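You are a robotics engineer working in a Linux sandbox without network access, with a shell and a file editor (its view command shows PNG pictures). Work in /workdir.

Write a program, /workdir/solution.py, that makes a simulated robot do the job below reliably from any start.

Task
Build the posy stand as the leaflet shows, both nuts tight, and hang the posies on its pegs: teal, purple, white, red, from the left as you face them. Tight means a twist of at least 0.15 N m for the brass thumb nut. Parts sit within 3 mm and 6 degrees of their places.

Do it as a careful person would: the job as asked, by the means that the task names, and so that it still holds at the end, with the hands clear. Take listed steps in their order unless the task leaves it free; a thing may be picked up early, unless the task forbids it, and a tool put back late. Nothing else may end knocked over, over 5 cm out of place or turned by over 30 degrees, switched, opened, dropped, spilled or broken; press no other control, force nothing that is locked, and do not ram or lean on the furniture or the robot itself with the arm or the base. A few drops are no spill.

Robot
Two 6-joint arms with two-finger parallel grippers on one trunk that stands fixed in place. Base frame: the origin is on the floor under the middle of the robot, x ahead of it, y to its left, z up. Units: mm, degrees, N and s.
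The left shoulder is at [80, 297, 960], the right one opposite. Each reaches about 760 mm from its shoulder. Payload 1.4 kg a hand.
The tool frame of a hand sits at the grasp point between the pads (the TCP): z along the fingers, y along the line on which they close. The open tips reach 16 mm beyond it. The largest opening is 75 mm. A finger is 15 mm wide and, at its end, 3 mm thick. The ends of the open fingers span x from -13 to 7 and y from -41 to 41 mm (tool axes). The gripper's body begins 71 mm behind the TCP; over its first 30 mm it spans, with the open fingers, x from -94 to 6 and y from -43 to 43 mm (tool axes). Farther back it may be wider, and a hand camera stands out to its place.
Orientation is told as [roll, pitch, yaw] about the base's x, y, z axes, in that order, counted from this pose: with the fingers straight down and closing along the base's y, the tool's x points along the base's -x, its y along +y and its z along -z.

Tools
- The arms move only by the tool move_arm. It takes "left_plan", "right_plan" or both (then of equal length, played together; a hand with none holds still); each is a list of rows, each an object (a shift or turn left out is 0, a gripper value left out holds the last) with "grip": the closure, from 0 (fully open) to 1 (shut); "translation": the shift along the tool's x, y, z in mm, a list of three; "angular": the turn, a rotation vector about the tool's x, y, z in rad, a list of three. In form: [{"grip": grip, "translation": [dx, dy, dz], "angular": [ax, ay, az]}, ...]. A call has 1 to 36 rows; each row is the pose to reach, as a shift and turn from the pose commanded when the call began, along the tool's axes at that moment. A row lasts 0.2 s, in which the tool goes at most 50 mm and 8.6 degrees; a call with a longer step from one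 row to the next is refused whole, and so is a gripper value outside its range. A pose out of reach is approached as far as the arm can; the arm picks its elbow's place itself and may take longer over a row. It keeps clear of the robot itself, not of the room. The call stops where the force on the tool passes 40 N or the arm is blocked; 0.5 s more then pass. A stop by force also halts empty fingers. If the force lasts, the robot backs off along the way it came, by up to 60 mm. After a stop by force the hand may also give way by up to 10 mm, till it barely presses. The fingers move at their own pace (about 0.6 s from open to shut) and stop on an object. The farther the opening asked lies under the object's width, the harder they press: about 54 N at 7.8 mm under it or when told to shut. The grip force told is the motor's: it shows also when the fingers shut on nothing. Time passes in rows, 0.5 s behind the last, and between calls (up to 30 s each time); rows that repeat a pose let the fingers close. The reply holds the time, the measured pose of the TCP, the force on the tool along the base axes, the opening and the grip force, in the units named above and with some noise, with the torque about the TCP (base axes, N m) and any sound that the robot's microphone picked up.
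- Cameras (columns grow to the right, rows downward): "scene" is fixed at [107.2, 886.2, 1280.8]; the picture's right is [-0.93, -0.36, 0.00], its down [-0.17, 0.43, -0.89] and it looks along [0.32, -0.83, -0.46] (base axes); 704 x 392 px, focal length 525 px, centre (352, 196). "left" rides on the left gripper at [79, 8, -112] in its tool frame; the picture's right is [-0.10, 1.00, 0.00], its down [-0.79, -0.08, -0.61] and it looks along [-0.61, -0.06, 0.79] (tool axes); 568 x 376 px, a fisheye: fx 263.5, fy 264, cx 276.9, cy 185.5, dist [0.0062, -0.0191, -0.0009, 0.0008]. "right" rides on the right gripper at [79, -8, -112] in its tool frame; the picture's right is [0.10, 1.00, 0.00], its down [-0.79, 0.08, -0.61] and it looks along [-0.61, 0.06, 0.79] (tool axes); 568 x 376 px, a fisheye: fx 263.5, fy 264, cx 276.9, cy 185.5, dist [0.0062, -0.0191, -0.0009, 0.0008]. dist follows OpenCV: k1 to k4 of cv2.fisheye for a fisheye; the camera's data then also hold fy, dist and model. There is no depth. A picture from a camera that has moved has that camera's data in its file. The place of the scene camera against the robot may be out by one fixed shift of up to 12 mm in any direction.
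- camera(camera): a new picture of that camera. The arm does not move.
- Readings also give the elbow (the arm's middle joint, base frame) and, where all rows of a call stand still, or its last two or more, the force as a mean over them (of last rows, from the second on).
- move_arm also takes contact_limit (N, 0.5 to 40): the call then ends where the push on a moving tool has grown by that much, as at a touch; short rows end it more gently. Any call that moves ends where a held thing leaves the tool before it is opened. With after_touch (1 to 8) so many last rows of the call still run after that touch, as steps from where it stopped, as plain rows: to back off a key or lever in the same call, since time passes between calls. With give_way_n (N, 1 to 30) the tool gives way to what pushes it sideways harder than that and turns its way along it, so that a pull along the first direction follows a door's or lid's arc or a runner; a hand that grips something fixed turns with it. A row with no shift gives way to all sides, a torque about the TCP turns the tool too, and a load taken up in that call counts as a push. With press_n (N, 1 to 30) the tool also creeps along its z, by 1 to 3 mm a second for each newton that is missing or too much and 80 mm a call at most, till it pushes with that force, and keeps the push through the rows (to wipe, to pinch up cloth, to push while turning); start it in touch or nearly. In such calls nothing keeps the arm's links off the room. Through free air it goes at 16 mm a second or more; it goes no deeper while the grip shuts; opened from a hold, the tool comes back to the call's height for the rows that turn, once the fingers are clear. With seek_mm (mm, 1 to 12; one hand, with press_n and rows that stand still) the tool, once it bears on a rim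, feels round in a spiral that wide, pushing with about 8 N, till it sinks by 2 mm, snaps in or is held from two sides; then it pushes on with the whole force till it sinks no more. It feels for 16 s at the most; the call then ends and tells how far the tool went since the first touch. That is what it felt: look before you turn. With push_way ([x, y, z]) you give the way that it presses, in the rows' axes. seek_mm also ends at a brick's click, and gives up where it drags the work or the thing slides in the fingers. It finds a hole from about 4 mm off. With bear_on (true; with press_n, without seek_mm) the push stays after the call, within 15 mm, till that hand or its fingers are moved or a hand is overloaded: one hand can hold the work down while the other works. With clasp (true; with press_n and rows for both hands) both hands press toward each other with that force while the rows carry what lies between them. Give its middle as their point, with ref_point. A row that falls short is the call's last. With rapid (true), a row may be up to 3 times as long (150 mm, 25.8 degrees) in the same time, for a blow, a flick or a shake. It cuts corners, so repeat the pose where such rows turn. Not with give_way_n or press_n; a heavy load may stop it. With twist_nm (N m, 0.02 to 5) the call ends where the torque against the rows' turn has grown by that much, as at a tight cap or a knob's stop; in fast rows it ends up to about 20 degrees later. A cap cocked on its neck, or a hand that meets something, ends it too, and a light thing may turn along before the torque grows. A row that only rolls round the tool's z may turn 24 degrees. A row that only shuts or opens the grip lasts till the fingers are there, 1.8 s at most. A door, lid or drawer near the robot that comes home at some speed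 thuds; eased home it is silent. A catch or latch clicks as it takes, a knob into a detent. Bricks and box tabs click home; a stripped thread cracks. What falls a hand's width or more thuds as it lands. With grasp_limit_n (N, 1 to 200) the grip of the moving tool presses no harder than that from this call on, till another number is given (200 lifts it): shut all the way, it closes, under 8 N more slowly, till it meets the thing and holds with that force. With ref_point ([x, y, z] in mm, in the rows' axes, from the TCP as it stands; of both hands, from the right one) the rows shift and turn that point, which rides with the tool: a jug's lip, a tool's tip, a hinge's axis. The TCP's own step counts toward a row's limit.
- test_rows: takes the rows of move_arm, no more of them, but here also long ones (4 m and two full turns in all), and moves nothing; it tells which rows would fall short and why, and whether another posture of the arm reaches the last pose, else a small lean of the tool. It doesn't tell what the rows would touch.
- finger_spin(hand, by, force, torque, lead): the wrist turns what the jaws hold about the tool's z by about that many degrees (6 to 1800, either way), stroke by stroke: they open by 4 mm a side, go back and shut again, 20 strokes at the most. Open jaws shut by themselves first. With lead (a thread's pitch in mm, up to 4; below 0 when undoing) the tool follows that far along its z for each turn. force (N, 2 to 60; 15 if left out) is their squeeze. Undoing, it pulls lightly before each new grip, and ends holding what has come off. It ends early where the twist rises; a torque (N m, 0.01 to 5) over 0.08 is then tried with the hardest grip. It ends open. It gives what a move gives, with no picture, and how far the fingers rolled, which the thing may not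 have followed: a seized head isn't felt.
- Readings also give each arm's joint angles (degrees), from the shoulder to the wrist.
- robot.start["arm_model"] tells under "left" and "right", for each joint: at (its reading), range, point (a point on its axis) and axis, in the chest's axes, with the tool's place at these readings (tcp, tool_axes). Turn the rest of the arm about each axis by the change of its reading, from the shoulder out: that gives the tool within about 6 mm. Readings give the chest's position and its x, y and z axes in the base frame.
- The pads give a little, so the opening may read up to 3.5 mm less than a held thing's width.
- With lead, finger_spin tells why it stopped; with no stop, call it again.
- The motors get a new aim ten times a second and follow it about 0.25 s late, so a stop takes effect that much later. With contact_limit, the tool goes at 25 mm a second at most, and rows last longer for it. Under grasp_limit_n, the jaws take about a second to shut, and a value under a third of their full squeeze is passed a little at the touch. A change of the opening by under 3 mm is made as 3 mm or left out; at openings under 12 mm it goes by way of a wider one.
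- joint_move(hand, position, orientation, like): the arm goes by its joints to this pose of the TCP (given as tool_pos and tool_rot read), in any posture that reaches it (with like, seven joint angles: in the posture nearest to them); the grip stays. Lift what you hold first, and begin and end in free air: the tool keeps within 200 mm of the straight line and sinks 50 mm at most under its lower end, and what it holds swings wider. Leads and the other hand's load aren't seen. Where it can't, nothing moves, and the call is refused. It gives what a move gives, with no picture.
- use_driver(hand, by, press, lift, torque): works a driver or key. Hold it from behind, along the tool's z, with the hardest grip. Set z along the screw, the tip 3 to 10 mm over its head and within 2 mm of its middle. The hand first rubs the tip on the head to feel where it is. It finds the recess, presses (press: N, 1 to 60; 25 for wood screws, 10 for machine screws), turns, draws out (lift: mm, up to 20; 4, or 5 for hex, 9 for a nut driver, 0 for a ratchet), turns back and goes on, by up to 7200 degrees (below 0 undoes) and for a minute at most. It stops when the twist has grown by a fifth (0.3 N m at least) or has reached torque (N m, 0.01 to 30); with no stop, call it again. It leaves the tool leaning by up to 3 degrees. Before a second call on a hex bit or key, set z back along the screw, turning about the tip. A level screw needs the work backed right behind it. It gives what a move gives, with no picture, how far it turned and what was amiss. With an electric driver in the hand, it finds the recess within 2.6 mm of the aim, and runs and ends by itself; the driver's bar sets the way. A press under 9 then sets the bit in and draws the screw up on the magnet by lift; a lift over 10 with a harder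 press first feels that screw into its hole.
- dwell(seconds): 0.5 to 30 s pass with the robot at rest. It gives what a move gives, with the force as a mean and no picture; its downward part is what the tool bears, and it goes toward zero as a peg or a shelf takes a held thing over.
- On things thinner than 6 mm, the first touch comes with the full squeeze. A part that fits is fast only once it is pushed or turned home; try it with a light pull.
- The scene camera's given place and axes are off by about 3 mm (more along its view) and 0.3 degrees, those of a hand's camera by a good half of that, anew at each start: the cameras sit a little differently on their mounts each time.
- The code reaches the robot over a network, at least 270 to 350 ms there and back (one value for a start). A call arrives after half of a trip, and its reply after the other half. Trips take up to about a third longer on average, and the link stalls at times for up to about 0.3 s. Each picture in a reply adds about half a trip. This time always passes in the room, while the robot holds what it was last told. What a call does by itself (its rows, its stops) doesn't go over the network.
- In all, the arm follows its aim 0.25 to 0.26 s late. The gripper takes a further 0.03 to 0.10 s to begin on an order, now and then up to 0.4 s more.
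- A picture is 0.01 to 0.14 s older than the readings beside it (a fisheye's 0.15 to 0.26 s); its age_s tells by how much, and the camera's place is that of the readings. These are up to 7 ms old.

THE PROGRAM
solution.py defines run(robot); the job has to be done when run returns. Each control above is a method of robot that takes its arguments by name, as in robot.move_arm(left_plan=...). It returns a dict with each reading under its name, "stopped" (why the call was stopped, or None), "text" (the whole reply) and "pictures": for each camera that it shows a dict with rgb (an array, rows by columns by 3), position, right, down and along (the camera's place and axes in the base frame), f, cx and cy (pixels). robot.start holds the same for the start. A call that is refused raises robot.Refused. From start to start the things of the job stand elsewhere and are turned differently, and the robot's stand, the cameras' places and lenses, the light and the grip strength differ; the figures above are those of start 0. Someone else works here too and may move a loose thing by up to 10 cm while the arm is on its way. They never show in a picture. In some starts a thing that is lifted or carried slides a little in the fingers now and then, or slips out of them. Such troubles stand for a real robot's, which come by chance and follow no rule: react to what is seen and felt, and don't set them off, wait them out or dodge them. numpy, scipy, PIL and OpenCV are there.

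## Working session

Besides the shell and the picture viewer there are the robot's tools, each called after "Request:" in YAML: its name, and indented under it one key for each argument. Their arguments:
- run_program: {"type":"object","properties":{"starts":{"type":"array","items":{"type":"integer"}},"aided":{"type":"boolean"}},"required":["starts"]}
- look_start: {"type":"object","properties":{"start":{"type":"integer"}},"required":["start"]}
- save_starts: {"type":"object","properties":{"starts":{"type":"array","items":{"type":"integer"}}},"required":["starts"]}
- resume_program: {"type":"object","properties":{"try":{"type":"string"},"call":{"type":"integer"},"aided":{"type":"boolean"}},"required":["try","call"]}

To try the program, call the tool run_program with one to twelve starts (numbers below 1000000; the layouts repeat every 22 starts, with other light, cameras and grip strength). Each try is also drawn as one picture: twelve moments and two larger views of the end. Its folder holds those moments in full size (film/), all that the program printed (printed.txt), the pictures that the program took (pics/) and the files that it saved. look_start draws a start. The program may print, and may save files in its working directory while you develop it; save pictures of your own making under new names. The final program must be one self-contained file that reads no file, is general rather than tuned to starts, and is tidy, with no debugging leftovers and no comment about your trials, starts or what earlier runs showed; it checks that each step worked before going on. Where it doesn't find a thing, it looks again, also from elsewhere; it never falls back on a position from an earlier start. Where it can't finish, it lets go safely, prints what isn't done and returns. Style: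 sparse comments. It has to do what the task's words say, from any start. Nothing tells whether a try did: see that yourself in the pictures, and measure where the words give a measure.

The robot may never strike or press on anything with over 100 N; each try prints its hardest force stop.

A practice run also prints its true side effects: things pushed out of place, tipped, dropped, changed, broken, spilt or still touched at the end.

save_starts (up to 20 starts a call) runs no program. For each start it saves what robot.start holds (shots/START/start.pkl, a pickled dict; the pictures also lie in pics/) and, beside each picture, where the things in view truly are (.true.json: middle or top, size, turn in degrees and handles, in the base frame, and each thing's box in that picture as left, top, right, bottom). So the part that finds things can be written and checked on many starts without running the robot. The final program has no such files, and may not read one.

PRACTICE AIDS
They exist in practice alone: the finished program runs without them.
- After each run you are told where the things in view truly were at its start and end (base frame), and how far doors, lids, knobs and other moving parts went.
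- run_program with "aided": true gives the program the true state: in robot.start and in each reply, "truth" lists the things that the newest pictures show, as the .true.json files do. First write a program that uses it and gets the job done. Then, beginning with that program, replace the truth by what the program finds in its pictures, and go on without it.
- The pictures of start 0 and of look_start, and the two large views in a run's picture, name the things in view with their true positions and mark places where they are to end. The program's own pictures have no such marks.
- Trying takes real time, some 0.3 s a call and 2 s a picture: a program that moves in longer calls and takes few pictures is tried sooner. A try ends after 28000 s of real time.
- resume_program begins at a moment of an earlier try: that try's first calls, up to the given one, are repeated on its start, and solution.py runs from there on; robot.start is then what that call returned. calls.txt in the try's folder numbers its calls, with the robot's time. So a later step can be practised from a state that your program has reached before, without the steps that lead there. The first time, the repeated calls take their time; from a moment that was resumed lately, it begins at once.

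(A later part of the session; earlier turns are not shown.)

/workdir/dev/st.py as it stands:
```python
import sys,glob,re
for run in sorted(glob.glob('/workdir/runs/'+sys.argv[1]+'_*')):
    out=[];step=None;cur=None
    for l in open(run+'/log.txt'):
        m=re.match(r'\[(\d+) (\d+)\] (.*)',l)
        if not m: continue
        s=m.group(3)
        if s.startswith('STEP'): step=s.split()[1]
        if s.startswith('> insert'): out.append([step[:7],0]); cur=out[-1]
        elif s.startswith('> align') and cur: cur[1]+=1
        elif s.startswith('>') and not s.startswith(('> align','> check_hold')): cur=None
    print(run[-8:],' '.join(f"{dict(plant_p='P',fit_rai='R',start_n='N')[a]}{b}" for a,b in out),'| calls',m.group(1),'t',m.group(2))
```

Request:
run_program:
  starts: [252,253,254,255,256,257,258,259,260,261,266,269]
  aided: true

```text
start 252: the program ran to its end; ended at 2476 s after 857 calls; force stops 0; side effects: none; picture: runs/045_start252/film.png
truly, at the start (base frame, mm): stand base middle [660.0, 166.0, 753.0], turned 97.0 degrees; square post middle [576.0, 365.0, 751.0], turned -94.0 degrees; square post middle [578.0, 456.0, 751.0], turned -72.0 degrees; peg rail middle [509.0, 130.0, 751.0], turned -76.0 degrees; teal posy middle [552.0, -176.0, 751.0], turned -85.0 degrees; purple posy middle [350.0, -178.0, 751.0], turned -82.0 degrees; white posy middle [339.0, -66.0, 751.0], turned -122.0 degrees; red posy middle [530.0, -95.0, 751.0], turned -86.0 degrees; brass thumb nut middle [403.0, 142.0, 747.0], turned 149.0 degrees; brass thumb nut middle [400.0, 77.0, 747.0], turned -81.0 degrees
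truly, at the end (base frame, mm): stand base middle [456.0, 118.0, 753.0], turned -70.0 degrees; square post middle [410.0, 245.0, 860.0], turned 107.0 degrees; square post middle [501.0, -8.0, 860.0], turned 108.0 degrees; peg rail middle [440.0, 113.0, 952.0], turned -70.0 degrees; teal posy middle [401.0, 194.0, 893.0], turned -71.0 degrees; purple posy middle [424.0, 139.0, 893.0], turned -70.0 degrees; white posy middle [441.0, 81.0, 894.0], turned -71.0 degrees; red posy middle [462.0, 25.0, 894.0], turned -69.0 degrees; brass thumb nut middle [410.0, 245.0, 970.0], turned -167.0 degrees; brass thumb nut middle [501.0, -8.0, 970.0], turned -1.0 degrees; red berry cluster middle [572.0, 617.0, 766.0], turned 169.0 degrees
[173 479]    red known [302. 182. 765.] yaw 95 tilt 6 | true ([312.0, 227.0, 751.0], 6.0, 90)
[176 487]    red sure [305. 183. 752.] yaw 97 tilt 1 | true ([312.0, 227.0, 751.0], 6.0, 90)
[713 2069]    teal known [375. -26. 753.] yaw 134 tilt 3 | true ([360.0, 9.0, 751.0], 45.0, 90)
[721 2096]    teal sure [375. -25. 751.] yaw 134 tilt 1 | true ([360.0, 9.0, 751.0], 45.0, 90)
[856 2470] DONE
[857 2476] END cpu 190

start 253: the program ran to its end; ended at 2399 s after 775 calls; force stops 0; side effects: none; picture: runs/045_start253/film.png
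truly, at the start (base frame, mm): stand base middle [531.0, 146.0, 753.0], turned -85.0 degrees; square post middle [598.0, 364.0, 751.0], turned -84.0 degrees; square post middle [566.0, 452.0, 751.0], turned -74.0 degrees; peg rail middle [394.0, 133.0, 751.0], turned -102.0 degrees; teal posy middle [507.0, -148.0, 751.0], turned -79.0 degrees; purple posy middle [335.0, -146.0, 751.0], turned -93.0 degrees; white posy middle [338.0, -70.0, 751.0], turned -88.0 degrees; red posy middle [504.0, -70.0, 751.0], turned -90.0 degrees; brass thumb nut middle [296.0, 72.0, 747.0], turned 119.0 degrees; brass thumb nut middle [285.0, 21.0, 747.0], turned -109.0 degrees; red berry cluster middle [522.0, 617.0, 766.0], turned 169.0 degrees
truly, at the end (base frame, mm): stand base middle [475.0, 140.0, 753.0], turned -83.0 degrees; square post middle [460.0, 274.0, 860.0], turned -86.0 degrees; square post middle [490.0, 6.0, 860.0], turned -175.0 degrees; peg rail middle [458.0, 139.0, 952.0], turned -83.0 degrees; teal posy middle [443.0, 228.0, 893.0], turned -81.0 degrees; purple posy middle [449.0, 168.0, 893.0], turned -83.0 degrees; white posy middle [452.0, 108.0, 894.0], turned -81.0 degrees; red posy middle [463.0, 49.0, 893.0], turned -83.0 degrees; brass thumb nut middle [460.0, 274.0, 970.0], turned 155.0 degrees; brass thumb nut middle [490.0, 6.0, 970.0], turned -61.0 degrees; red berry cluster middle [522.0, 617.0, 766.0], turned 169.0 degrees; cream rose middle [522.0, 693.0, 766.0], turned 132.0 degrees
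[137 395] SETBACK in confirm : the rail isn't where it was
Setback: the rail isn't where it was
[149 448]    rail known [364. 179. 752.] yaw -104 tilt 2 | true ([361.0, 185.0, 751.0], -104.0, 0)
[152 456]    rail sure [363. 179. 752.] yaw -104 tilt 1 | true ([361.0, 185.0, 751.0], -104.0, 0)
[202 619]    red known [476. 461. 750.] yaw -66 tilt 2 | true ([508.0, 425.0, 751.0], -156.0, 90)
[205 627]    red sure [475. 461. 751.] yaw -65 tilt 1 | true ([508.0, 425.0, 751.0], -156.0, 90)
[658 2003]    teal known [357.  15. 760.] yaw 139 tilt 3 | true ([344.0, 48.0, 751.0], 52.0, 90)
[663 2023]    teal sure [358.  17. 749.] yaw 140 tilt 2 | true ([344.0, 48.0, 751.0], 52.0, 90)
[774 2393] DONE
[775 2399] END cpu 193

start 254: the program ran to its end; ended at 2895 s after 949 calls; force stops 1, the hardest at 40 N; side effects: none; picture: runs/045_start254/film.png
truly, at the start (base frame, mm): stand base middle [470.0, 95.0, 753.0], turned -99.0 degrees; square post middle [528.0, 312.0, 751.0], turned -93.0 degrees; square post middle [517.0, 411.0, 751.0], turned -71.0 degrees; peg rail middle [317.0, 127.0, 751.0], turned -82.0 degrees; teal posy middle [479.0, -207.0, 751.0], turned -105.0 degrees; purple posy middle [242.0, -205.0, 751.0], turned -74.0 degrees; white posy middle [299.0, -81.0, 751.0], turned -93.0 degrees; red posy middle [458.0, -115.0, 751.0], turned -92.0 degrees; brass thumb nut middle [236.0, 8.0, 747.0], turned -171.0 degrees; brass thumb nut middle [191.0, 56.0, 747.0], turned 111.0 degrees; red berry cluster middle [472.0, 567.0, 766.0], turned 169.0 degrees; teal succulent middle [550.0, 567.0, 765.0], turned -117.0 degrees
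truly, at the end (base frame, mm): stand base middle [430.0, 100.0, 753.0], turned -86.0 degrees; square post middle [421.0, 235.0, 860.0], turned -89.0 degrees; square post middle [438.0, -34.0, 860.0], turned -89.0 degrees; peg rail middle [412.0, 100.0, 952.0], turned -86.0 degrees; teal posy middle [399.0, 189.0, 893.0], turned -83.0 degrees; purple posy middle [401.0, 129.0, 894.0], turned -86.0 degrees; white posy middle [408.0, 70.0, 893.0], turned -89.0 degrees; red posy middle [415.0, 10.0, 892.0], turned -79.0 degrees; brass thumb nut middle [438.0, -34.0, 970.0], turned 65.0 degrees; brass thumb nut middle [421.0, 235.0, 970.0], turned 23.0 degrees; red berry cluster middle [472.0, 567.0, 766.0], turned 169.0 degrees; cream rose middle [472.0, 643.0, 766.0], turned 132.0 degrees; teal succulent middle [550.0, 567.0, 765.0], turned -117.0 degrees; drilled board middle [550.0, 605.0, 749.0], turned -90.0 degrees
54 428]    post sure [447. 319. 752.] yaw -10 tilt 0 | true ([438.0, 322.0, 751.0], -99.0, 90)
[163 453] SETBACK in pick : the post slipped out
Setback: the post slipped out
[167 465]    post known [446. 318. 752.] yaw -11 tilt 1 | true ([437.0, 324.0, 751.0], -101.0, 90)
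[171 479]    post sure [447. 320. 751.] yaw -11 tilt 1 | true ([437.0, 324.0, 751.0], -101.0, 90)
[181 512] SETBACK in plant_post : the post slipped out
Setback: the post slipped out
[185 525]    post known [577. 283. 749.] yaw -65 tilt 2 | true ([558.0, 280.0, 751.0], -157.0, 90)
[190 543]    post sure [572. 280. 751.] yaw -68 tilt 1 | true ([558.0, 280.0, 751.0], -157.0, 90)
[258 739] SETBACK in pick : the rail slipped out
Setback: the rail slipped out
[276 805]    rail known [344. 126. 752.] yaw -83 tilt 0 | true ([316.0, 127.0, 751.0], -82.0, 0)
[279 813]    rail sure [345. 126. 751.] yaw -83 tilt 0 | true ([316.0, 127.0, 751.0], -82.0, 0)
[327 934] SETBACK in confirm : the nut isn't where it was
Setback: the nut isn't where it was
[340 994]    nut known [248.   5. 738.] yaw 0 tilt 8 | true ([236.0, 8.0, 747.0], -171.0, 0)
[344 1003]    nut sure [246.   6. 748.] yaw 2 tilt 3 | true ([236.0, 8.0, 747.0], -171.0, 0)
[358 1056] SETBACK in pick : stopped in row 1 (right hand): the force on the tool passed its limit at 40 N (the readings are from after the stop); the commanded pose is now the measured one
Setback: stopped in row 1 (right hand): the force on the tool passed its limit at 40 N (the readings are from after the stop); the commanded pose is now the measured one
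[752 2319] SETBACK in put_down : the teal slipped out
Setback: the teal slipped out
[763 2345]    teal known [ 460. -229.  747.] yaw -1 tilt 2 | true ([494.0, -222.0, 751.0], -91.0, 90)
[769 2359]    teal sure [ 459. -228.  751.] yaw -2 tilt 1 | true ([494.0, -222.0, 751.0], -91.0, 90)
[789 2404]    teal known [ 352. -150.  753.] yaw -43 tilt 1 | true ([377.0, -174.0, 751.0], -132.0, 90)
[792 2410]    teal sure [ 353. -150.  751.] yaw -43 tilt 1 | true ([377.0, -174.0, 751.0], -132.0, 90)
[867 2639]    white known [257. -36. 753.] yaw -40 tilt 3 | true ([281.0, -61.0, 751.0], -130.0, 90)
[870 2646]    white sure [257. -37. 752.] yaw -40 tilt 0 | true ([281.0, -61.0, 751.0], -130.0, 90)
[915 2786]    red known [ 284. -187.  754.] yaw -5 tilt 0 | true ([320.0, -185.0, 751.0], -95.0, 90)
[918 2793]    red sure [ 285. -187.  751.] yaw -4 tilt 1 | true ([320.0, -185.0, 751.0], -95.0, 90)
[947 2884] DONE
[949 2894] END cpu 297

start 255: the program ran to its end; ended at 2227 s after 740 calls; force stops 0; side effects: none; picture: runs/045_start255/film.png
truly, at the start (base frame, mm): stand base middle [578.0, 161.0, 753.0], turned -108.0 degrees; square post middle [563.0, 356.0, 751.0], turned -90.0 degrees; square post middle [533.0, 423.0, 751.0], turned -83.0 degrees; peg rail middle [386.0, 203.0, 751.0], turned -94.0 degrees; teal posy middle [511.0, -165.0, 751.0], turned -103.0 degrees; purple posy middle [304.0, -146.0, 751.0], turned -84.0 degrees; white posy middle [294.0, -32.0, 751.0], turned -105.0 degrees; red posy middle [526.0, -73.0, 751.0], turned -93.0 degrees; brass thumb nut middle [312.0, 308.0, 747.0], turned 10.0 degrees; brass thumb nut middle [266.0, 97.0, 747.0], turned 161.0 degrees
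truly, at the end (base frame, mm): stand base middle [460.0, 134.0, 753.0], turned -88.0 degrees; square post middle [454.0, 269.0, 861.0], turned -90.0 degrees; square post middle [466.0, 0.0, 860.0], turned -90.0 degrees; peg rail middle [442.0, 133.0, 952.0], turned -88.0 degrees; teal posy middle [428.0, 223.0, 894.0], turned -87.0 degrees; purple posy middle [439.0, 163.0, 892.0], turned -83.0 degrees; white posy middle [434.0, 103.0, 894.0], turned -87.0 degrees; red posy middle [434.0, 43.0, 894.0], turned -88.0 degrees; brass thumb nut middle [454.0, 269.0, 970.0], turned -80.0 degrees; brass thumb nut middle [466.0, 0.0, 970.0], turned 175.0 degrees
[583 1765]    teal known [366.  15. 750.] yaw 144 tilt 2 | true ([337.0, 45.0, 751.0], 55.0, 90)
[589 1788]    teal sure [366.  15. 751.] yaw 144 tilt 1 | true ([337.0, 45.0, 751.0], 55.0, 90)
[662 1998]    white known [285. -71. 751.] yaw -24 tilt 1 | true ([329.0, -82.0, 751.0], -113.0, 90)
[665 2006]    white sure [285. -71. 751.] yaw -24 tilt 1 | true ([329.0, -82.0, 751.0], -113.0, 90)
[710 2137]    red known [279. -76. 766.] yaw -22 tilt 7 | true ([327.0, -85.0, 751.0], -113.0, 90)
[713 2144]    red sure [282. -74. 754.] yaw -23 tilt 2 | true ([327.0, -85.0, 751.0], -113.0, 90)
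[739 2220] DONE
[740 2227] END cpu 130

start 256: the program ran to its end; ended at 2459 s after 805 calls; force stops 0; side effects: none; picture: runs/045_start256/film.png
truly, at the start (base frame, mm): stand base middle [544.0, 55.0, 753.0], turned 104.0 degrees; square post middle [511.0, 256.0, 751.0], turned -88.0 degrees; square post middle [552.0, 358.0, 751.0], turned -76.0 degrees; peg rail middle [381.0, 26.0, 751.0], turned -76.0 degrees; teal posy middle [496.0, -247.0, 751.0], turned -80.0 degrees; purple posy middle [241.0, -280.0, 751.0], turned -92.0 degrees; white posy middle [282.0, -190.0, 751.0], turned -87.0 degrees; red posy middle [454.0, -170.0, 751.0], turned -90.0 degrees; brass thumb nut middle [205.0, 136.0, 747.0], turned -51.0 degrees; brass thumb nut middle [208.0, -66.0, 747.0], turned -57.0 degrees; red berry cluster middle [472.0, 517.0, 766.0], turned 169.0 degrees
truly, at the end (base frame, mm): stand base middle [449.0, 59.0, 753.0], turned -92.0 degrees; square post middle [454.0, 194.0, 860.0], turned -5.0 degrees; square post middle [444.0, -76.0, 860.0], turned -4.0 degrees; peg rail middle [432.0, 59.0, 952.0], turned -92.0 degrees; teal posy middle [426.0, 149.0, 893.0], turned -89.0 degrees; purple posy middle [425.0, 89.0, 893.0], turned -91.0 degrees; white posy middle [426.0, 29.0, 893.0], turned -90.0 degrees; red posy middle [424.0, -31.0, 893.0], turned -90.0 degrees; brass thumb nut middle [454.0, 194.0, 970.0], turned 38.0 degrees; brass thumb nut middle [444.0, -76.0, 970.0], turned 177.0 degrees; red berry cluster middle [472.0, 517.0, 766.0], turned 169.0 degrees; cream rose middle [472.0, 593.0, 766.0], turned 132.0 degrees; teal succulent middle [550.0, 517.0, 765.0], turned -117.0 degrees; drilled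 board middle [550.0, 555.0, 749.0], turned -90.0 degrees; cream rose middle [550.0, 593.0, 766.0], turned -154.0 degrees
[648 1965]    teal known [240. -98. 742.] yaw 72 tilt 4 | true ([255.0, -56.0, 751.0], -19.0, 90)
[652 1978]    teal sure [ 238. -101.  753.] yaw 72 tilt 1 | true ([255.0, -56.0, 751.0], -19.0, 90)
[687 2080] SETBACK in hang : the purple slipped out
Setback: the purple slipped out
[698 2114]    purple known [ 223. -314.  747.] yaw 22 tilt 4 | true ([268.0, -294.0, 751.0], -67.0, 90)
[701 2122]    purple sure [ 224. -314.  751.] yaw 23 tilt 1 | true ([268.0, -294.0, 751.0], -67.0, 90)
[773 2362]    red known [ 280. -175.  745.] yaw -5 tilt 2 | true ([326.0, -174.0, 751.0], -95.0, 90)
[776 2369]    red sure [ 279. -175.  752.] yaw -5 tilt 1 | true ([326.0, -174.0, 751.0], -95.0, 90)
[804 2452] DONE
[805 2459] END cpu 186

start 257: the program ran to its end; ended at 2625 s after 804 calls; force stops 0; side effects: none; picture: runs/045_start257/film.png
truly, at the start (base frame, mm): stand base middle [554.0, 114.0, 753.0], turned 97.0 degrees; square post middle [519.0, 317.0, 751.0], turned -91.0 degrees; square post middle [594.0, 374.0, 751.0], turned -85.0 degrees; peg rail middle [434.0, 121.0, 751.0], turned -87.0 degrees; teal posy middle [524.0, -215.0, 751.0], turned -77.0 degrees; purple posy middle [302.0, -210.0, 751.0], turned -104.0 degrees; white posy middle [328.0, -111.0, 751.0], turned -105.0 degrees; red posy middle [552.0, -121.0, 751.0], turned -92.0 degrees; brass thumb nut middle [302.0, 39.0, 747.0], turned -51.0 degrees; brass thumb nut middle [226.0, -88.0, 747.0], turned 7.0 degrees
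truly, at the end (base frame, mm): stand base middle [421.0, 118.0, 753.0], turned -70.0 degrees; square post middle [375.0, 245.0, 860.0], turned 107.0 degrees; square post middle [467.0, -8.0, 860.0], turned 108.0 degrees; peg rail middle [404.0, 112.0, 952.0], turned -70.0 degrees; teal posy middle [366.0, 194.0, 893.0], turned -70.0 degrees; purple posy middle [397.0, 142.0, 891.0], turned -70.0 degrees; white posy middle [404.0, 80.0, 894.0], turned -55.0 degrees; red posy middle [426.0, 24.0, 894.0], turned -71.0 degrees; brass thumb nut middle [375.0, 245.0, 970.0], turned -47.0 degrees; brass thumb nut middle [467.0, -8.0, 970.0], turned 98.0 degrees; red berry cluster middle [522.0, 567.0, 766.0], turned 169.0 degrees; cream rose middle [522.0, 643.0, 766.0], turned 132.0 degrees; teal succulent middle [600.0, 567.0, 765.0], turned -117.0 degrees
[569 1853] SETBACK in pick : missed the teal
Setback: missed the teal
[581 1892]    teal known [ 457. -238.  752.] yaw 13 tilt 3 | true ([524.0, -214.0, 751.0], -76.0, 90)
[590 1911]    teal sure [ 459. -237.  751.] yaw 14 tilt 0 | true ([524.0, -214.0, 751.0], -76.0, 90)
[590 1911] SETBACK in hang : can't get a good hold on the teal
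Setback: can't get a good hold on the teal
[594 1926] SETBACK in hang : can't get a good hold on the teal
Setback: can't get a good hold on the teal
[611 1974] SETBACK in pick : missed the teal
Setback: missed the teal
[633 2059]    teal known [ 459. -239.  754.] yaw 15 tilt 1 | true ([525.0, -213.0, 751.0], -76.0, 90)
[636 2066]    teal sure [ 459. -238.  754.] yaw 15 tilt 1 | true ([525.0, -213.0, 751.0], -76.0, 90)
[664 2174]    teal known [250. 190. 756.] yaw 81 tilt 3 | true ([271.0, 236.0, 751.0], -7.0, 90)
[667 2182]    teal sure [251. 190. 752.] yaw 82 tilt 0 | true ([271.0, 236.0, 751.0], -7.0, 90)
[766 2488]    red known [ 290. -182.  745.] yaw 53 tilt 3 | true ([339.0, -142.0, 751.0], -35.0, 90)
[769 2496]    red sure [ 291. -184.  751.] yaw 54 tilt 1 | true ([339.0, -142.0, 751.0], -35.0, 90)
[803 2620] DONE
[804 2625] END cpu 198

start 258: the program ran to its end; ended at 2434 s after 835 calls; force stops 0; side effects: none; picture: runs/045_start258/film.png
truly, at the start (base frame, mm): stand base middle [605.0, 49.0, 753.0], turned -86.0 degrees; square post middle [533.0, 255.0, 751.0], turned -90.0 degrees; square post middle [597.0, 346.0, 751.0], turned -80.0 degrees; peg rail middle [417.0, 49.0, 751.0], turned -97.0 degrees; teal posy middle [552.0, -255.0, 751.0], turned -107.0 degrees; purple posy middle [359.0, -269.0, 751.0], turned -76.0 degrees; white posy middle [356.0, -164.0, 751.0], turned -81.0 degrees; red posy middle [514.0, -167.0, 751.0], turned -90.0 degrees; brass thumb nut middle [329.0, 39.0, 747.0], turned -133.0 degrees; brass thumb nut middle [334.0, -10.0, 747.0], turned 83.0 degrees
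truly, at the end (base frame, mm): stand base middle [470.0, 66.0, 753.0], turned -94.0 degrees; square post middle [461.0, -69.0, 860.0], turned -96.0 degrees; square post middle [478.0, 200.0, 860.0], turned -96.0 degrees; peg rail middle [453.0, 67.0, 952.0], turned -94.0 degrees; teal posy middle [449.0, 158.0, 894.0], turned -95.0 degrees; purple posy middle [445.0, 98.0, 894.0], turned -93.0 degrees; white posy middle [441.0, 38.0, 893.0], turned -94.0 degrees; red posy middle [436.0, -22.0, 894.0], turned -95.0 degrees; brass thumb nut middle [478.0, 200.0, 970.0], turned -121.0 degrees; brass thumb nut middle [461.0, -69.0, 970.0], turned 25.0 degrees; red berry cluster middle [572.0, 517.0, 766.0], turned 169.0 degrees; cream rose middle [572.0, 593.0, 766.0], turned 132.0 degrees
[666 1920]    teal known [ 320. -100.  761.] yaw 87 tilt 8 | true ([330.0, -47.0, 751.0], 0.0, 90)
[671 1942]    teal sure [ 321. -101.  753.] yaw 88 tilt 1 | true ([330.0, -47.0, 751.0], 0.0, 90)
[776 2265]    red known [ 328. -195.  751.] yaw 5 tilt 1 | true ([383.0, -176.0, 751.0], -84.0, 90)
[794 2311]    red known [ 326. -192.  754.] yaw 5 tilt 1 | true ([383.0, -176.0, 751.0], -84.0, 90)
[800 2327]    red sure [ 329. -194.  752.] yaw 5 tilt 1 | true ([383.0, -176.0, 751.0], -84.0, 90)
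[834 2428] DONE
[835 2434] END cpu 175

start 259: the program ran to its end; ended at 2658 s after 887 calls; force stops 0; side effects: none; picture: runs/045_start259/film.png
truly, at the start (base frame, mm): stand base middle [667.0, 61.0, 753.0], turned 86.0 degrees; square post middle [578.0, 270.0, 751.0], turned -86.0 degrees; square post middle [620.0, 362.0, 751.0], turned -98.0 degrees; peg rail middle [540.0, 32.0, 751.0], turned -94.0 degrees; teal posy middle [546.0, -245.0, 751.0], turned -86.0 degrees; purple posy middle [360.0, -237.0, 751.0], turned -87.0 degrees; white posy middle [336.0, -115.0, 751.0], turned -83.0 degrees; red posy middle [564.0, -168.0, 751.0], turned -87.0 degrees; brass thumb nut middle [404.0, 175.0, 747.0], turned -145.0 degrees; brass thumb nut middle [363.0, 31.0, 747.0], turned 77.0 degrees; red berry cluster middle [572.0, 517.0, 766.0], turned 169.0 degrees
truly, at the end (base frame, mm): stand base middle [447.0, 108.0, 753.0], turned -72.0 degrees; square post middle [407.0, 237.0, 861.0], turned 105.0 degrees; square post middle [488.0, -20.0, 861.0], turned 105.0 degrees; peg rail middle [431.0, 103.0, 952.0], turned -72.0 degrees; teal posy middle [397.0, 186.0, 893.0], turned -63.0 degrees; purple posy middle [419.0, 130.0, 892.0], turned -71.0 degrees; white posy middle [431.0, 71.0, 894.0], turned -75.0 degrees; red posy middle [455.0, 16.0, 893.0], turned -71.0 degrees; brass thumb nut middle [407.0, 237.0, 970.0], turned -165.0 degrees; brass thumb nut middle [488.0, -20.0, 970.0], turned -177.0 degrees; red berry cluster middle [572.0, 517.0, 766.0], turned 169.0 degrees; cream rose middle [572.0, 593.0, 766.0], turned 132.0 degrees
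[252 736] SETBACK in pick : the nut slipped out
Setback: the nut slipped out
[265 786]    nut known [306.  16. 737.] yaw 3 tilt 176 | true ([318.0, 22.0, 747.0], 125.0, 180)
[270 811]    nut sure [307.  21. 747.] yaw 2 tilt 179 | true ([318.0, 22.0, 747.0], 125.0, 180)
[294 898]    nut known [317. 329. 749.] yaw 162 tilt 89 | true ([321.0, 330.0, 751.0], -17.0, 90)
[297 904]    nut sure [317. 329. 752.] yaw 161 tilt 90 | true ([321.0, 330.0, 751.0], -17.0, 90)
[317 959]    nut known [631. 148. 743.] yaw 2 tilt 4 | true ([634.0, 160.0, 747.0], -130.0, 0)
[320 968]    nut sure [628. 151. 746.] yaw -2 tilt 4 | true ([634.0, 160.0, 747.0], -130.0, 0)
[689 2101] SETBACK in put_down : the teal slipped out
Setback: the teal slipped out
[706 2145]    teal known [ 516. -254.  744.] yaw 5 tilt 5 | true ([576.0, -240.0, 751.0], -85.0, 90)
[709 2151]    teal known [ 516. -254.  754.] yaw 5 tilt 3 | true ([576.0, -240.0, 751.0], -85.0, 90)
[712 2158]    teal sure [ 516. -254.  753.] yaw 5 tilt 1 | true ([576.0, -240.0, 751.0], -85.0, 90)
[732 2216]    teal known [305. -25. 744.] yaw 112 tilt 6 | true ([304.0, 5.0, 751.0], 22.0, 90)
[735 2225]    teal sure [308. -34. 753.] yaw 111 tilt 8 | true ([304.0, 5.0, 751.0], 22.0, 90)
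[804 2424]    white known [ 320. -117.  762.] yaw -17 tilt 2 | true ([379.0, -126.0, 751.0], -107.0, 90)
[807 2430]    white sure [ 322. -117.  752.] yaw -18 tilt 1 | true ([379.0, -126.0, 751.0], -107.0, 90)
[850 2550]    red known [ 383. -173.  758.] yaw -11 tilt 2 | true ([442.0, -178.0, 751.0], -100.0, 90)
[853 2558]    red sure [ 385. -175.  750.] yaw -11 tilt 1 | true ([442.0, -178.0, 751.0], -100.0, 90)
[886 2652] DONE
[887 2657] END cpu 198

start 260: the program ran to its end; ended at 2255 s after 783 calls; force stops 0; side effects: none; picture: runs/045_start260/film.png
truly, at the start (base frame, mm): stand base middle [579.0, 115.0, 753.0], turned -111.0 degrees; square post middle [581.0, 317.0, 751.0], turned -90.0 degrees; square post middle [526.0, 370.0, 751.0], turned -94.0 degrees; peg rail middle [398.0, 78.0, 751.0], turned -100.0 degrees; teal posy middle [562.0, -209.0, 751.0], turned -73.0 degrees; purple posy middle [325.0, -199.0, 751.0], turned -104.0 degrees; white posy middle [334.0, -120.0, 751.0], turned -90.0 degrees; red posy middle [538.0, -107.0, 751.0], turned -81.0 degrees; brass thumb nut middle [257.0, 176.0, 747.0], turned -73.0 degrees; brass thumb nut middle [258.0, -19.0, 747.0], turned 124.0 degrees; red berry cluster middle [522.0, 567.0, 766.0], turned 169.0 degrees
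truly, at the end (base frame, mm): stand base middle [440.0, 84.0, 753.0], turned -88.0 degrees; square post middle [436.0, 219.0, 861.0], turned -91.0 degrees; square post middle [444.0, -50.0, 861.0], turned -90.0 degrees; peg rail middle [423.0, 84.0, 952.0], turned -88.0 degrees; teal posy middle [423.0, 175.0, 891.0], turned -88.0 degrees; purple posy middle [411.0, 114.0, 894.0], turned -89.0 degrees; white posy middle [419.0, 54.0, 893.0], turned -95.0 degrees; red posy middle [423.0, -6.0, 892.0], turned -77.0 degrees; brass thumb nut middle [436.0, 219.0, 970.0], turned -2.0 degrees; brass thumb nut middle [444.0, -50.0, 970.0], turned -6.0 degrees; red berry cluster middle [522.0, 567.0, 766.0], turned 169.0 degrees; teal succulent middle [600.0, 567.0, 765.0], turned -117.0 degrees
[181 504]    red known [407.  -5. 751.] yaw 61 tilt 2 | true ([427.0, 22.0, 751.0], -31.0, 90)
[184 511]    red sure [409.  -6. 747.] yaw 61 tilt 2 | true ([427.0, 22.0, 751.0], -31.0, 90)
[208 566]    red known [309. 338. 750.] yaw 0 tilt 4 | true ([356.0, 332.0, 751.0], -91.0, 90)
[211 572]    red sure [309. 338. 751.] yaw 0 tilt 1 | true ([356.0, 332.0, 751.0], -91.0, 90)
[645 1844]    teal known [335. -27. 746.] yaw 116 tilt 3 | true ([317.0, 3.0, 751.0], 25.0, 90)
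[651 1867]    teal sure [334. -28. 751.] yaw 115 tilt 1 | true ([317.0, 3.0, 751.0], 25.0, 90)
[782 2248] DONE
[783 2255] END cpu 159

start 261: the program ran to its end; ended at 2322 s after 760 calls; force stops 0; side effects: none; picture: runs/045_start261/film.png
truly, at the start (base frame, mm): stand base middle [584.0, 104.0, 753.0], turned -68.0 degrees; square post middle [559.0, 309.0, 751.0], turned -88.0 degrees; square post middle [532.0, 407.0, 751.0], turned -70.0 degrees; peg rail middle [390.0, 84.0, 751.0], turned -97.0 degrees; teal posy middle [617.0, -196.0, 751.0], turned -97.0 degrees; purple posy middle [383.0, -218.0, 751.0], turned -73.0 degrees; white posy middle [315.0, -125.0, 751.0], turned -95.0 degrees; red posy middle [569.0, -116.0, 751.0], turned -91.0 degrees; brass thumb nut middle [280.0, 180.0, 747.0], turned 57.0 degrees; brass thumb nut middle [239.0, -44.0, 747.0], turned 54.0 degrees
truly, at the end (base frame, mm): stand base middle [471.0, 71.0, 753.0], turned -91.0 degrees; square post middle [474.0, 205.0, 861.0], turned 176.0 degrees; square post middle [469.0, -64.0, 861.0], turned 177.0 degrees; peg rail middle [454.0, 72.0, 952.0], turned -91.0 degrees; teal posy middle [711.0, -200.0, 751.0], turned -94.0 degrees; purple posy middle [383.0, -218.0, 751.0], turned -73.0 degrees; white posy middle [315.0, -125.0, 751.0], turned -95.0 degrees; red posy middle [569.0, -116.0, 751.0], turned -91.0 degrees; brass thumb nut middle [474.0, 205.0, 970.0], turned 135.0 degrees; brass thumb nut middle [469.0, -64.0, 970.0], turned -44.0 degrees; red berry cluster middle [522.0, 567.0, 766.0], turned 169.0 degrees; teal succulent middle [600.0, 567.0, 765.0], turned -117.0 degrees
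 the nut slipped out
[412 1256]    nut known [217. 193. 732.] yaw 0 tilt 4 | true ([230.0, 192.0, 747.0], 50.0, 180)
[420 1283]    nut sure [218. 190. 746.] yaw 7 tilt 179 | true ([230.0, 192.0, 747.0], 50.0, 180)
[441 1352]    nut known [408. 346. 745.] yaw 109 tilt 90 | true ([419.0, 346.0, 751.0], 110.0, 90)
[444 1358]    nut sure [408. 345. 749.] yaw 109 tilt 90 | true ([419.0, 346.0, 751.0], 110.0, 90)
[463 1416]    nut known [490. 410. 736.] yaw -0 tilt 7 | true ([498.0, 409.0, 747.0], 175.0, 0)
[466 1423]    nut sure [488. 409. 743.] yaw -2 tilt 4 | true ([498.0, 409.0, 747.0], 175.0, 0)
[650 1979] SETBACK in confirm : the teal isn't where it was
Setback: the teal isn't where it was
[668 2036]    teal known [ 658. -204.  754.] yaw -2 tilt 3 | true ([711.0, -200.0, 751.0], -94.0, 90)
[683 2076]    teal known [ 653. -204.  757.] yaw -2 tilt 2 | true ([711.0, -200.0, 751.0], -94.0, 90)
[686 2083]    teal sure [ 656. -203.  750.] yaw -3 tilt 1 | true ([711.0, -200.0, 751.0], -94.0, 90)
[686 2083] SETBACK in tease_out : can't get at the teal
Setback: can't get at the teal
[696 2114]    teal known [ 650. -201.  756.] yaw -4 tilt 1 | true ([711.0, -200.0, 751.0], -94.0, 90)
[705 2136]    teal known [ 656. -203.  751.] yaw -3 tilt 0 | true ([711.0, -200.0, 751.0], -94.0, 90)
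[708 2143]    teal sure [ 656. -203.  752.] yaw -3 tilt 1 | true ([711.0, -200.0, 751.0], -94.0, 90)
[708 2143] SETBACK in tease_out : can't get at the teal
Setback: can't get at the teal
[720 2188]    teal known [ 654. -205.  756.] yaw -2 tilt 2 | true ([711.0, -200.0, 751.0], -94.0, 90)
[723 2195]    teal sure [ 656. -204.  753.] yaw -3 tilt 1 | true ([711.0, -200.0, 751.0], -94.0, 90)
[723 2195] SETBACK in tease_out : can't get at the teal
Setback: can't get at the teal
[734 2234]    teal known [ 657. -204.  751.] yaw -3 tilt 2 | true ([711.0, -200.0, 751.0], -94.0, 90)
[740 2250]    teal sure [ 656. -204.  752.] yaw -3 tilt 2 | true ([711.0, -200.0, 751.0], -94.0, 90)
[740 2250] SETBACK in tease_out : can't get at the teal
Setback: can't get at the teal
[756 2303]    teal known [ 659. -203.  752.] yaw -4 tilt 4 | true ([711.0, -200.0, 751.0], -94.0, 90)
[759 2312]    teal sure [ 657. -203.  752.] yaw -3 tilt 2 | true ([711.0, -200.0, 751.0], -94.0, 90)
[759 2312] SETBACK in tease_out : can't get at the teal
[759 2312] FAILED dev limit ["the teal isn't on the stand", "the purple isn't on the stand", "the white isn't on the stand", "the red isn't on the stand"]
[760 2322] END cpu 198

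start 266: the program ran to its end; ended at 2338 s after 755 calls; force stops 0; side effects: none; picture: runs/045_start266/film.png
truly, at the start (base frame, mm): stand base middle [617.0, -41.0, 753.0], turned 89.0 degrees; square post middle [566.0, 149.0, 751.0], turned -91.0 degrees; square post middle [620.0, 217.0, 751.0], turned -96.0 degrees; peg rail middle [367.0, -12.0, 751.0], turned -97.0 degrees; teal posy middle [538.0, -347.0, 751.0], turned -93.0 degrees; purple posy middle [302.0, -350.0, 751.0], turned -94.0 degrees; white posy middle [301.0, -245.0, 751.0], turned -111.0 degrees; red posy middle [478.0, -249.0, 751.0], turned -99.0 degrees; brass thumb nut middle [262.0, 7.0, 747.0], turned 135.0 degrees; brass thumb nut middle [284.0, -86.0, 747.0], turned 88.0 degrees; red berry cluster middle [522.0, 417.0, 766.0], turned 169.0 degrees; cream rose middle [522.0, 493.0, 766.0], turned 132.0 degrees; teal succulent middle [600.0, 417.0, 765.0], turned -117.0 degrees; cream rose middle [600.0, 493.0, 766.0], turned -154.0 degrees; drilled board middle [600.0, 455.0, 749.0], turned -90.0 degrees; pine cone middle [678.0, 493.0, 770.0], turned -80.0 degrees
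truly, at the end (base frame, mm): stand base middle [454.0, 29.0, 753.0], turned -97.0 degrees; square post middle [469.0, 162.0, 860.0], turned 81.0 degrees; square post middle [438.0, -105.0, 860.0], turned 81.0 degrees; peg rail middle [436.0, 30.0, 952.0], turned -96.0 degrees; teal posy middle [448.0, 119.0, 891.0], turned -101.0 degrees; purple posy middle [436.0, 60.0, 892.0], turned -95.0 degrees; white posy middle [425.0, 1.0, 893.0], turned -96.0 degrees; red posy middle [417.0, -59.0, 893.0], turned -97.0 degrees; brass thumb nut middle [469.0, 162.0, 970.0], turned 146.0 degrees; brass thumb nut middle [438.0, -105.0, 970.0], turned 17.0 degrees; red berry cluster middle [522.0, 417.0, 766.0], turned 169.0 degrees; cream rose middle [522.0, 493.0, 766.0], turned 132.0 degrees; cream rose middle [600.0, 493.0, 766.0], turned -154.0 degrees; drilled board middle [600.0, 455.0, 749.0], turned -90.0 degrees
[599 1870]    teal known [263. -93. 754.] yaw -44 tilt 2 | true ([308.0, -122.0, 751.0], -135.0, 90)
[602 1878]    teal sure [265. -94. 751.] yaw -44 tilt 1 | true ([308.0, -122.0, 751.0], -135.0, 90)
[659 2055] SETBACK in confirm : the white isn't where it was
Setback: the white isn't where it was
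[674 2103]    white known [ 282. -280.  756.] yaw -18 tilt 1 | true ([339.0, -291.0, 751.0], -108.0, 90)
[677 2109]    white sure [ 284. -280.  753.] yaw -18 tilt 1 | true ([339.0, -291.0, 751.0], -108.0, 90)
[721 2232]    red known [ 319. -231.  755.] yaw -10 tilt 1 | true ([375.0, -236.0, 751.0], -101.0, 90)
[724 2240]    red sure [ 320. -231.  753.] yaw -10 tilt 1 | true ([375.0, -236.0, 751.0], -101.0, 90)
[753 2325] DONE
[755 2338] END cpu 209

start 269: the program ran to its end; ended at 3042 s after 992 calls; force stops 0; side effects: none; picture: runs/045_start269/film.png
truly, at the start (base frame, mm): stand base middle [463.0, -5.0, 753.0], turned -85.0 degrees; square post middle [546.0, 209.0, 751.0], turned -92.0 degrees; square post middle [412.0, 290.0, 751.0], turned -85.0 degrees; peg rail middle [319.0, 58.0, 751.0], turned -100.0 degrees; teal posy middle [454.0, -310.0, 751.0], turned -102.0 degrees; purple posy middle [235.0, -329.0, 751.0], turned -82.0 degrees; white posy middle [276.0, -236.0, 751.0], turned -75.0 degrees; red posy middle [454.0, -220.0, 751.0], turned -90.0 degrees; brass thumb nut middle [227.0, 91.0, 747.0], turned -163.0 degrees; brass thumb nut middle [301.0, -138.0, 747.0], turned -38.0 degrees; posy stand leaflet middle [658.0, -71.0, 873.0], turned -88.0 degrees; red berry cluster middle [472.0, 467.0, 766.0], turned 169.0 degrees
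truly, at the end (base frame, mm): stand base middle [444.0, 36.0, 753.0], turned -99.0 degrees; square post middle [466.0, 169.0, 861.0], turned 171.0 degrees; square post middle [426.0, -97.0, 863.0], turned -100.0 degrees; peg rail middle [431.0, 39.0, 953.0], turned -99.0 degrees; teal posy middle [447.0, 128.0, 892.0], turned -99.0 degrees; purple posy middle [438.0, 69.0, 892.0], turned -99.0 degrees; white posy middle [419.0, -50.0, 893.0], turned -103.0 degrees; red posy middle [296.0, -244.0, 751.0], turned -95.0 degrees; brass thumb nut middle [428.0, -97.0, 972.0], turned -131.0 degrees; red berry cluster middle [472.0, 467.0, 766.0], turned 169.0 degrees; cream rose middle [472.0, 543.0, 766.0], turned 132.0 degrees; teal succulent middle [550.0, 467.0, 765.0], turned -117.0 degrees; cream rose middle [550.0, 543.0, 766.0], turned -154.0 degrees; drilled board middle [550.0, 505.0, 749.0], turned -90.0 degrees
[150 504] SETBACK in confirm : the post isn't where it was
Setback: the post isn't where it was
[157 527]    post known [406. 291. 751.] yaw 5 tilt 1 | true ([412.0, 290.0, 751.0], -85.0, 90)
[160 536]    post sure [405. 289. 751.] yaw 5 tilt 1 | true ([412.0, 290.0, 751.0], -85.0, 90)
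[646 1999] SETBACK in confirm : the teal isn't where it was
Setback: the teal isn't where it was
[655 2032]    teal known [ 359. -300.  747.] yaw -12 tilt 3 | true ([401.0, -305.0, 751.0], -103.0, 90)
[667 2057]    teal known [ 358. -298.  753.] yaw -13 tilt 0 | true ([401.0, -305.0, 751.0], -103.0, 90)
[676 2077]    teal sure [ 360. -298.  751.] yaw -13 tilt 0 | true ([401.0, -305.0, 751.0], -103.0, 90)
[686 2114] SETBACK in hang : the teal slipped out
Setback: the teal slipped out
[702 2170]    teal known [388.  22. 758.] yaw 88 tilt 5 | true ([390.0, 65.0, 751.0], -1.0, 90)
[707 2188]    teal sure [388.  22. 753.] yaw 88 tilt 1 | true ([390.0, 65.0, 751.0], -1.0, 90)
[727 2256]    teal known [ 266. -131.  761.] yaw 78 tilt 5 | true ([276.0, -88.0, 751.0], -12.0, 90)
[730 2263]    teal sure [ 267. -131.  751.] yaw 78 tilt 1 | true ([276.0, -88.0, 751.0], -12.0, 90)
[850 2573] SETBACK in check_hold : the base isn't where it was
Setback: the base isn't where it was
[947 2909]    red known [ 251. -245.  759.] yaw -4 tilt 2 | true ([296.0, -244.0, 751.0], -95.0, 90)
[966 2962]    red sure [ 251. -245.  757.] yaw -4 tilt 2 | true ([296.0, -244.0, 751.0], -95.0, 90)
[991 3036] FAILED can't find the base ["the red isn't on the stand"]
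[992 3042] END cpu 344
```

View /workdir/runs/045_start269/film.png

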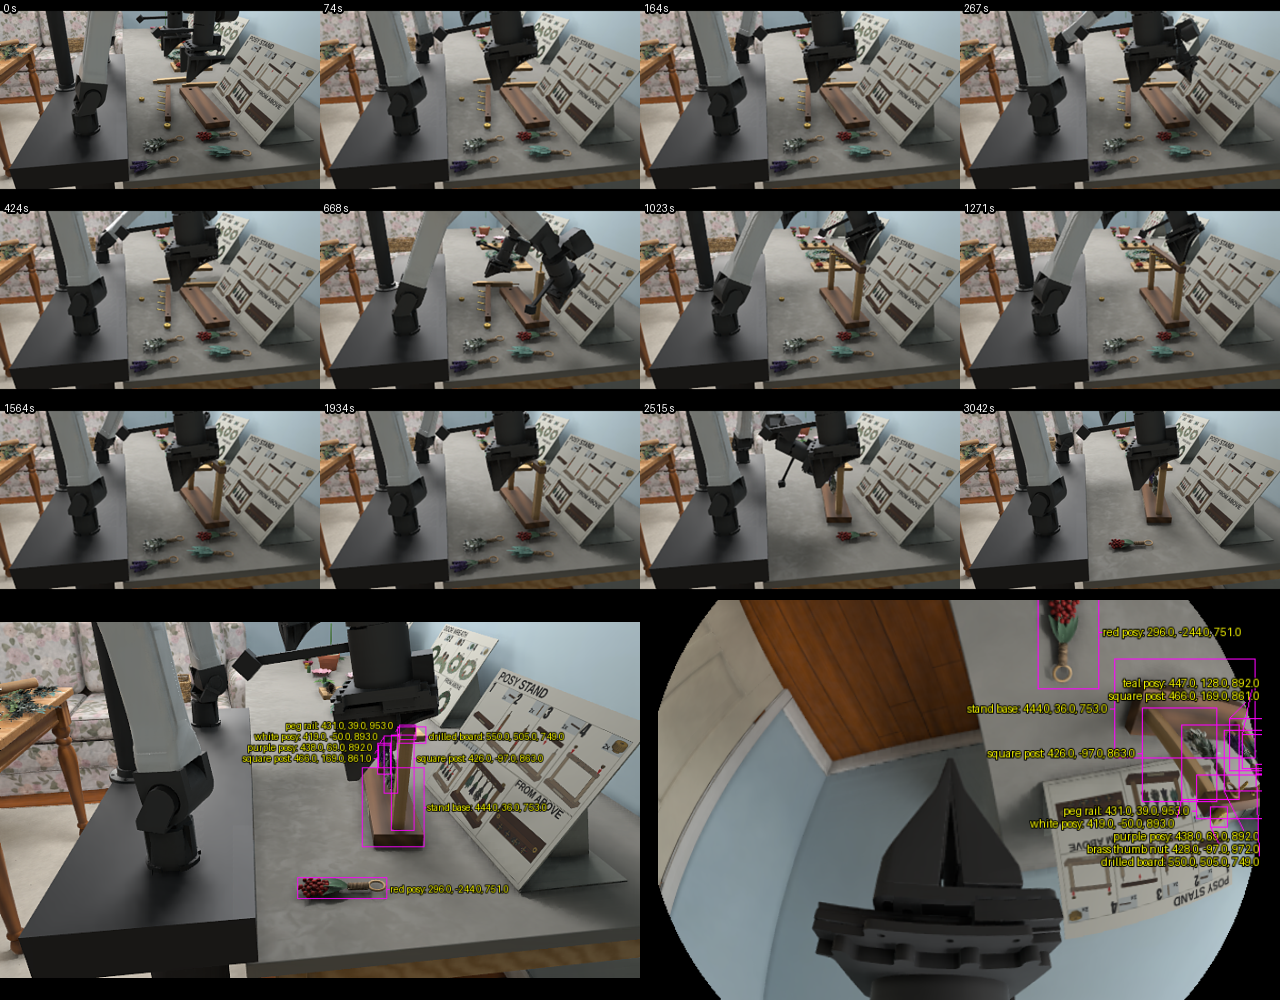

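```bash
cd /workdir/dev; python3 st.py 045; cat lg.sh; grep -n "STEP\|SOUND\|SETBACK" ../runs/045_start269/log.txt | cut -c1-150
```

```text
start252 P1 P1 R6 R1 N1 N1 | calls 857 t 2476
start253 P1 P1 R1 R1 N1 N1 | calls 775 t 2399
start254 P1 P1 R1 R1 N1 N1 | calls 949 t 2894
start255 P1 P1 R1 R1 N1 N1 | calls 740 t 2227
start256 P1 P1 R1 R1 N1 N1 | calls 805 t 2459
start257 P1 P1 R1 R1 N1 N1 | calls 804 t 2625
start258 P2 P1 R6 R1 N1 N1 | calls 835 t 2434
start259 P1 P1 R1 R1 N1 N1 | calls 887 t 2657
start260 P1 P1 R3 R1 N1 N2 | calls 783 t 2255
start261 P1 P1 R1 R1 N1 N1 | calls 760 t 2322
start266 P1 P1 R1 R1 N1 N1 | calls 755 t 2338
start269 P1 P1 R2 R1 N1 N1 | calls 992 t 3042
#!/bin/bash
# lg.sh RUN from to [width]
awk -v a=$2 -v b=$3 '{split($1,x,"["); if (x[2]+0>=a && x[2]+0<=b) print}' /workdir/runs/$1/log.txt | cut -c1-${4:-170}
204:[145 491] STEP plant_post post 1
214:[150 504] SETBACK in confirm : the post isn't where it was
232:[160 536] STEP plant_post post 1
277:[192 614] STEP plant_post post -1
340:[238 743] STEP fit_rail
415:[294 874] STEP start_nut nut 1
451:[321 962] STEP tighten nut 1
589:[471 1444] STEP start_nut nut -1
625:[498 1515] STEP tighten nut -1
757:[641 1987] STEP hang teal -90.0
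767:[646 1999] SETBACK in confirm : the teal isn't where it was
810:[676 2077] STEP hang teal -90.0
825:[686 2114] SOUND ['heard: thud, thud']
827:[686 2114] SETBACK in hang : the teal slipped out
855:[707 2188] STEP hang teal -90.0
917:[753 2326] STEP hang purple -30.0
949:[778 2389] STEP hang white 30.0
1015:[833 2518] STEP hang red 90.0
1037:[850 2573] SETBACK in check_hold : the base isn't where it was
```

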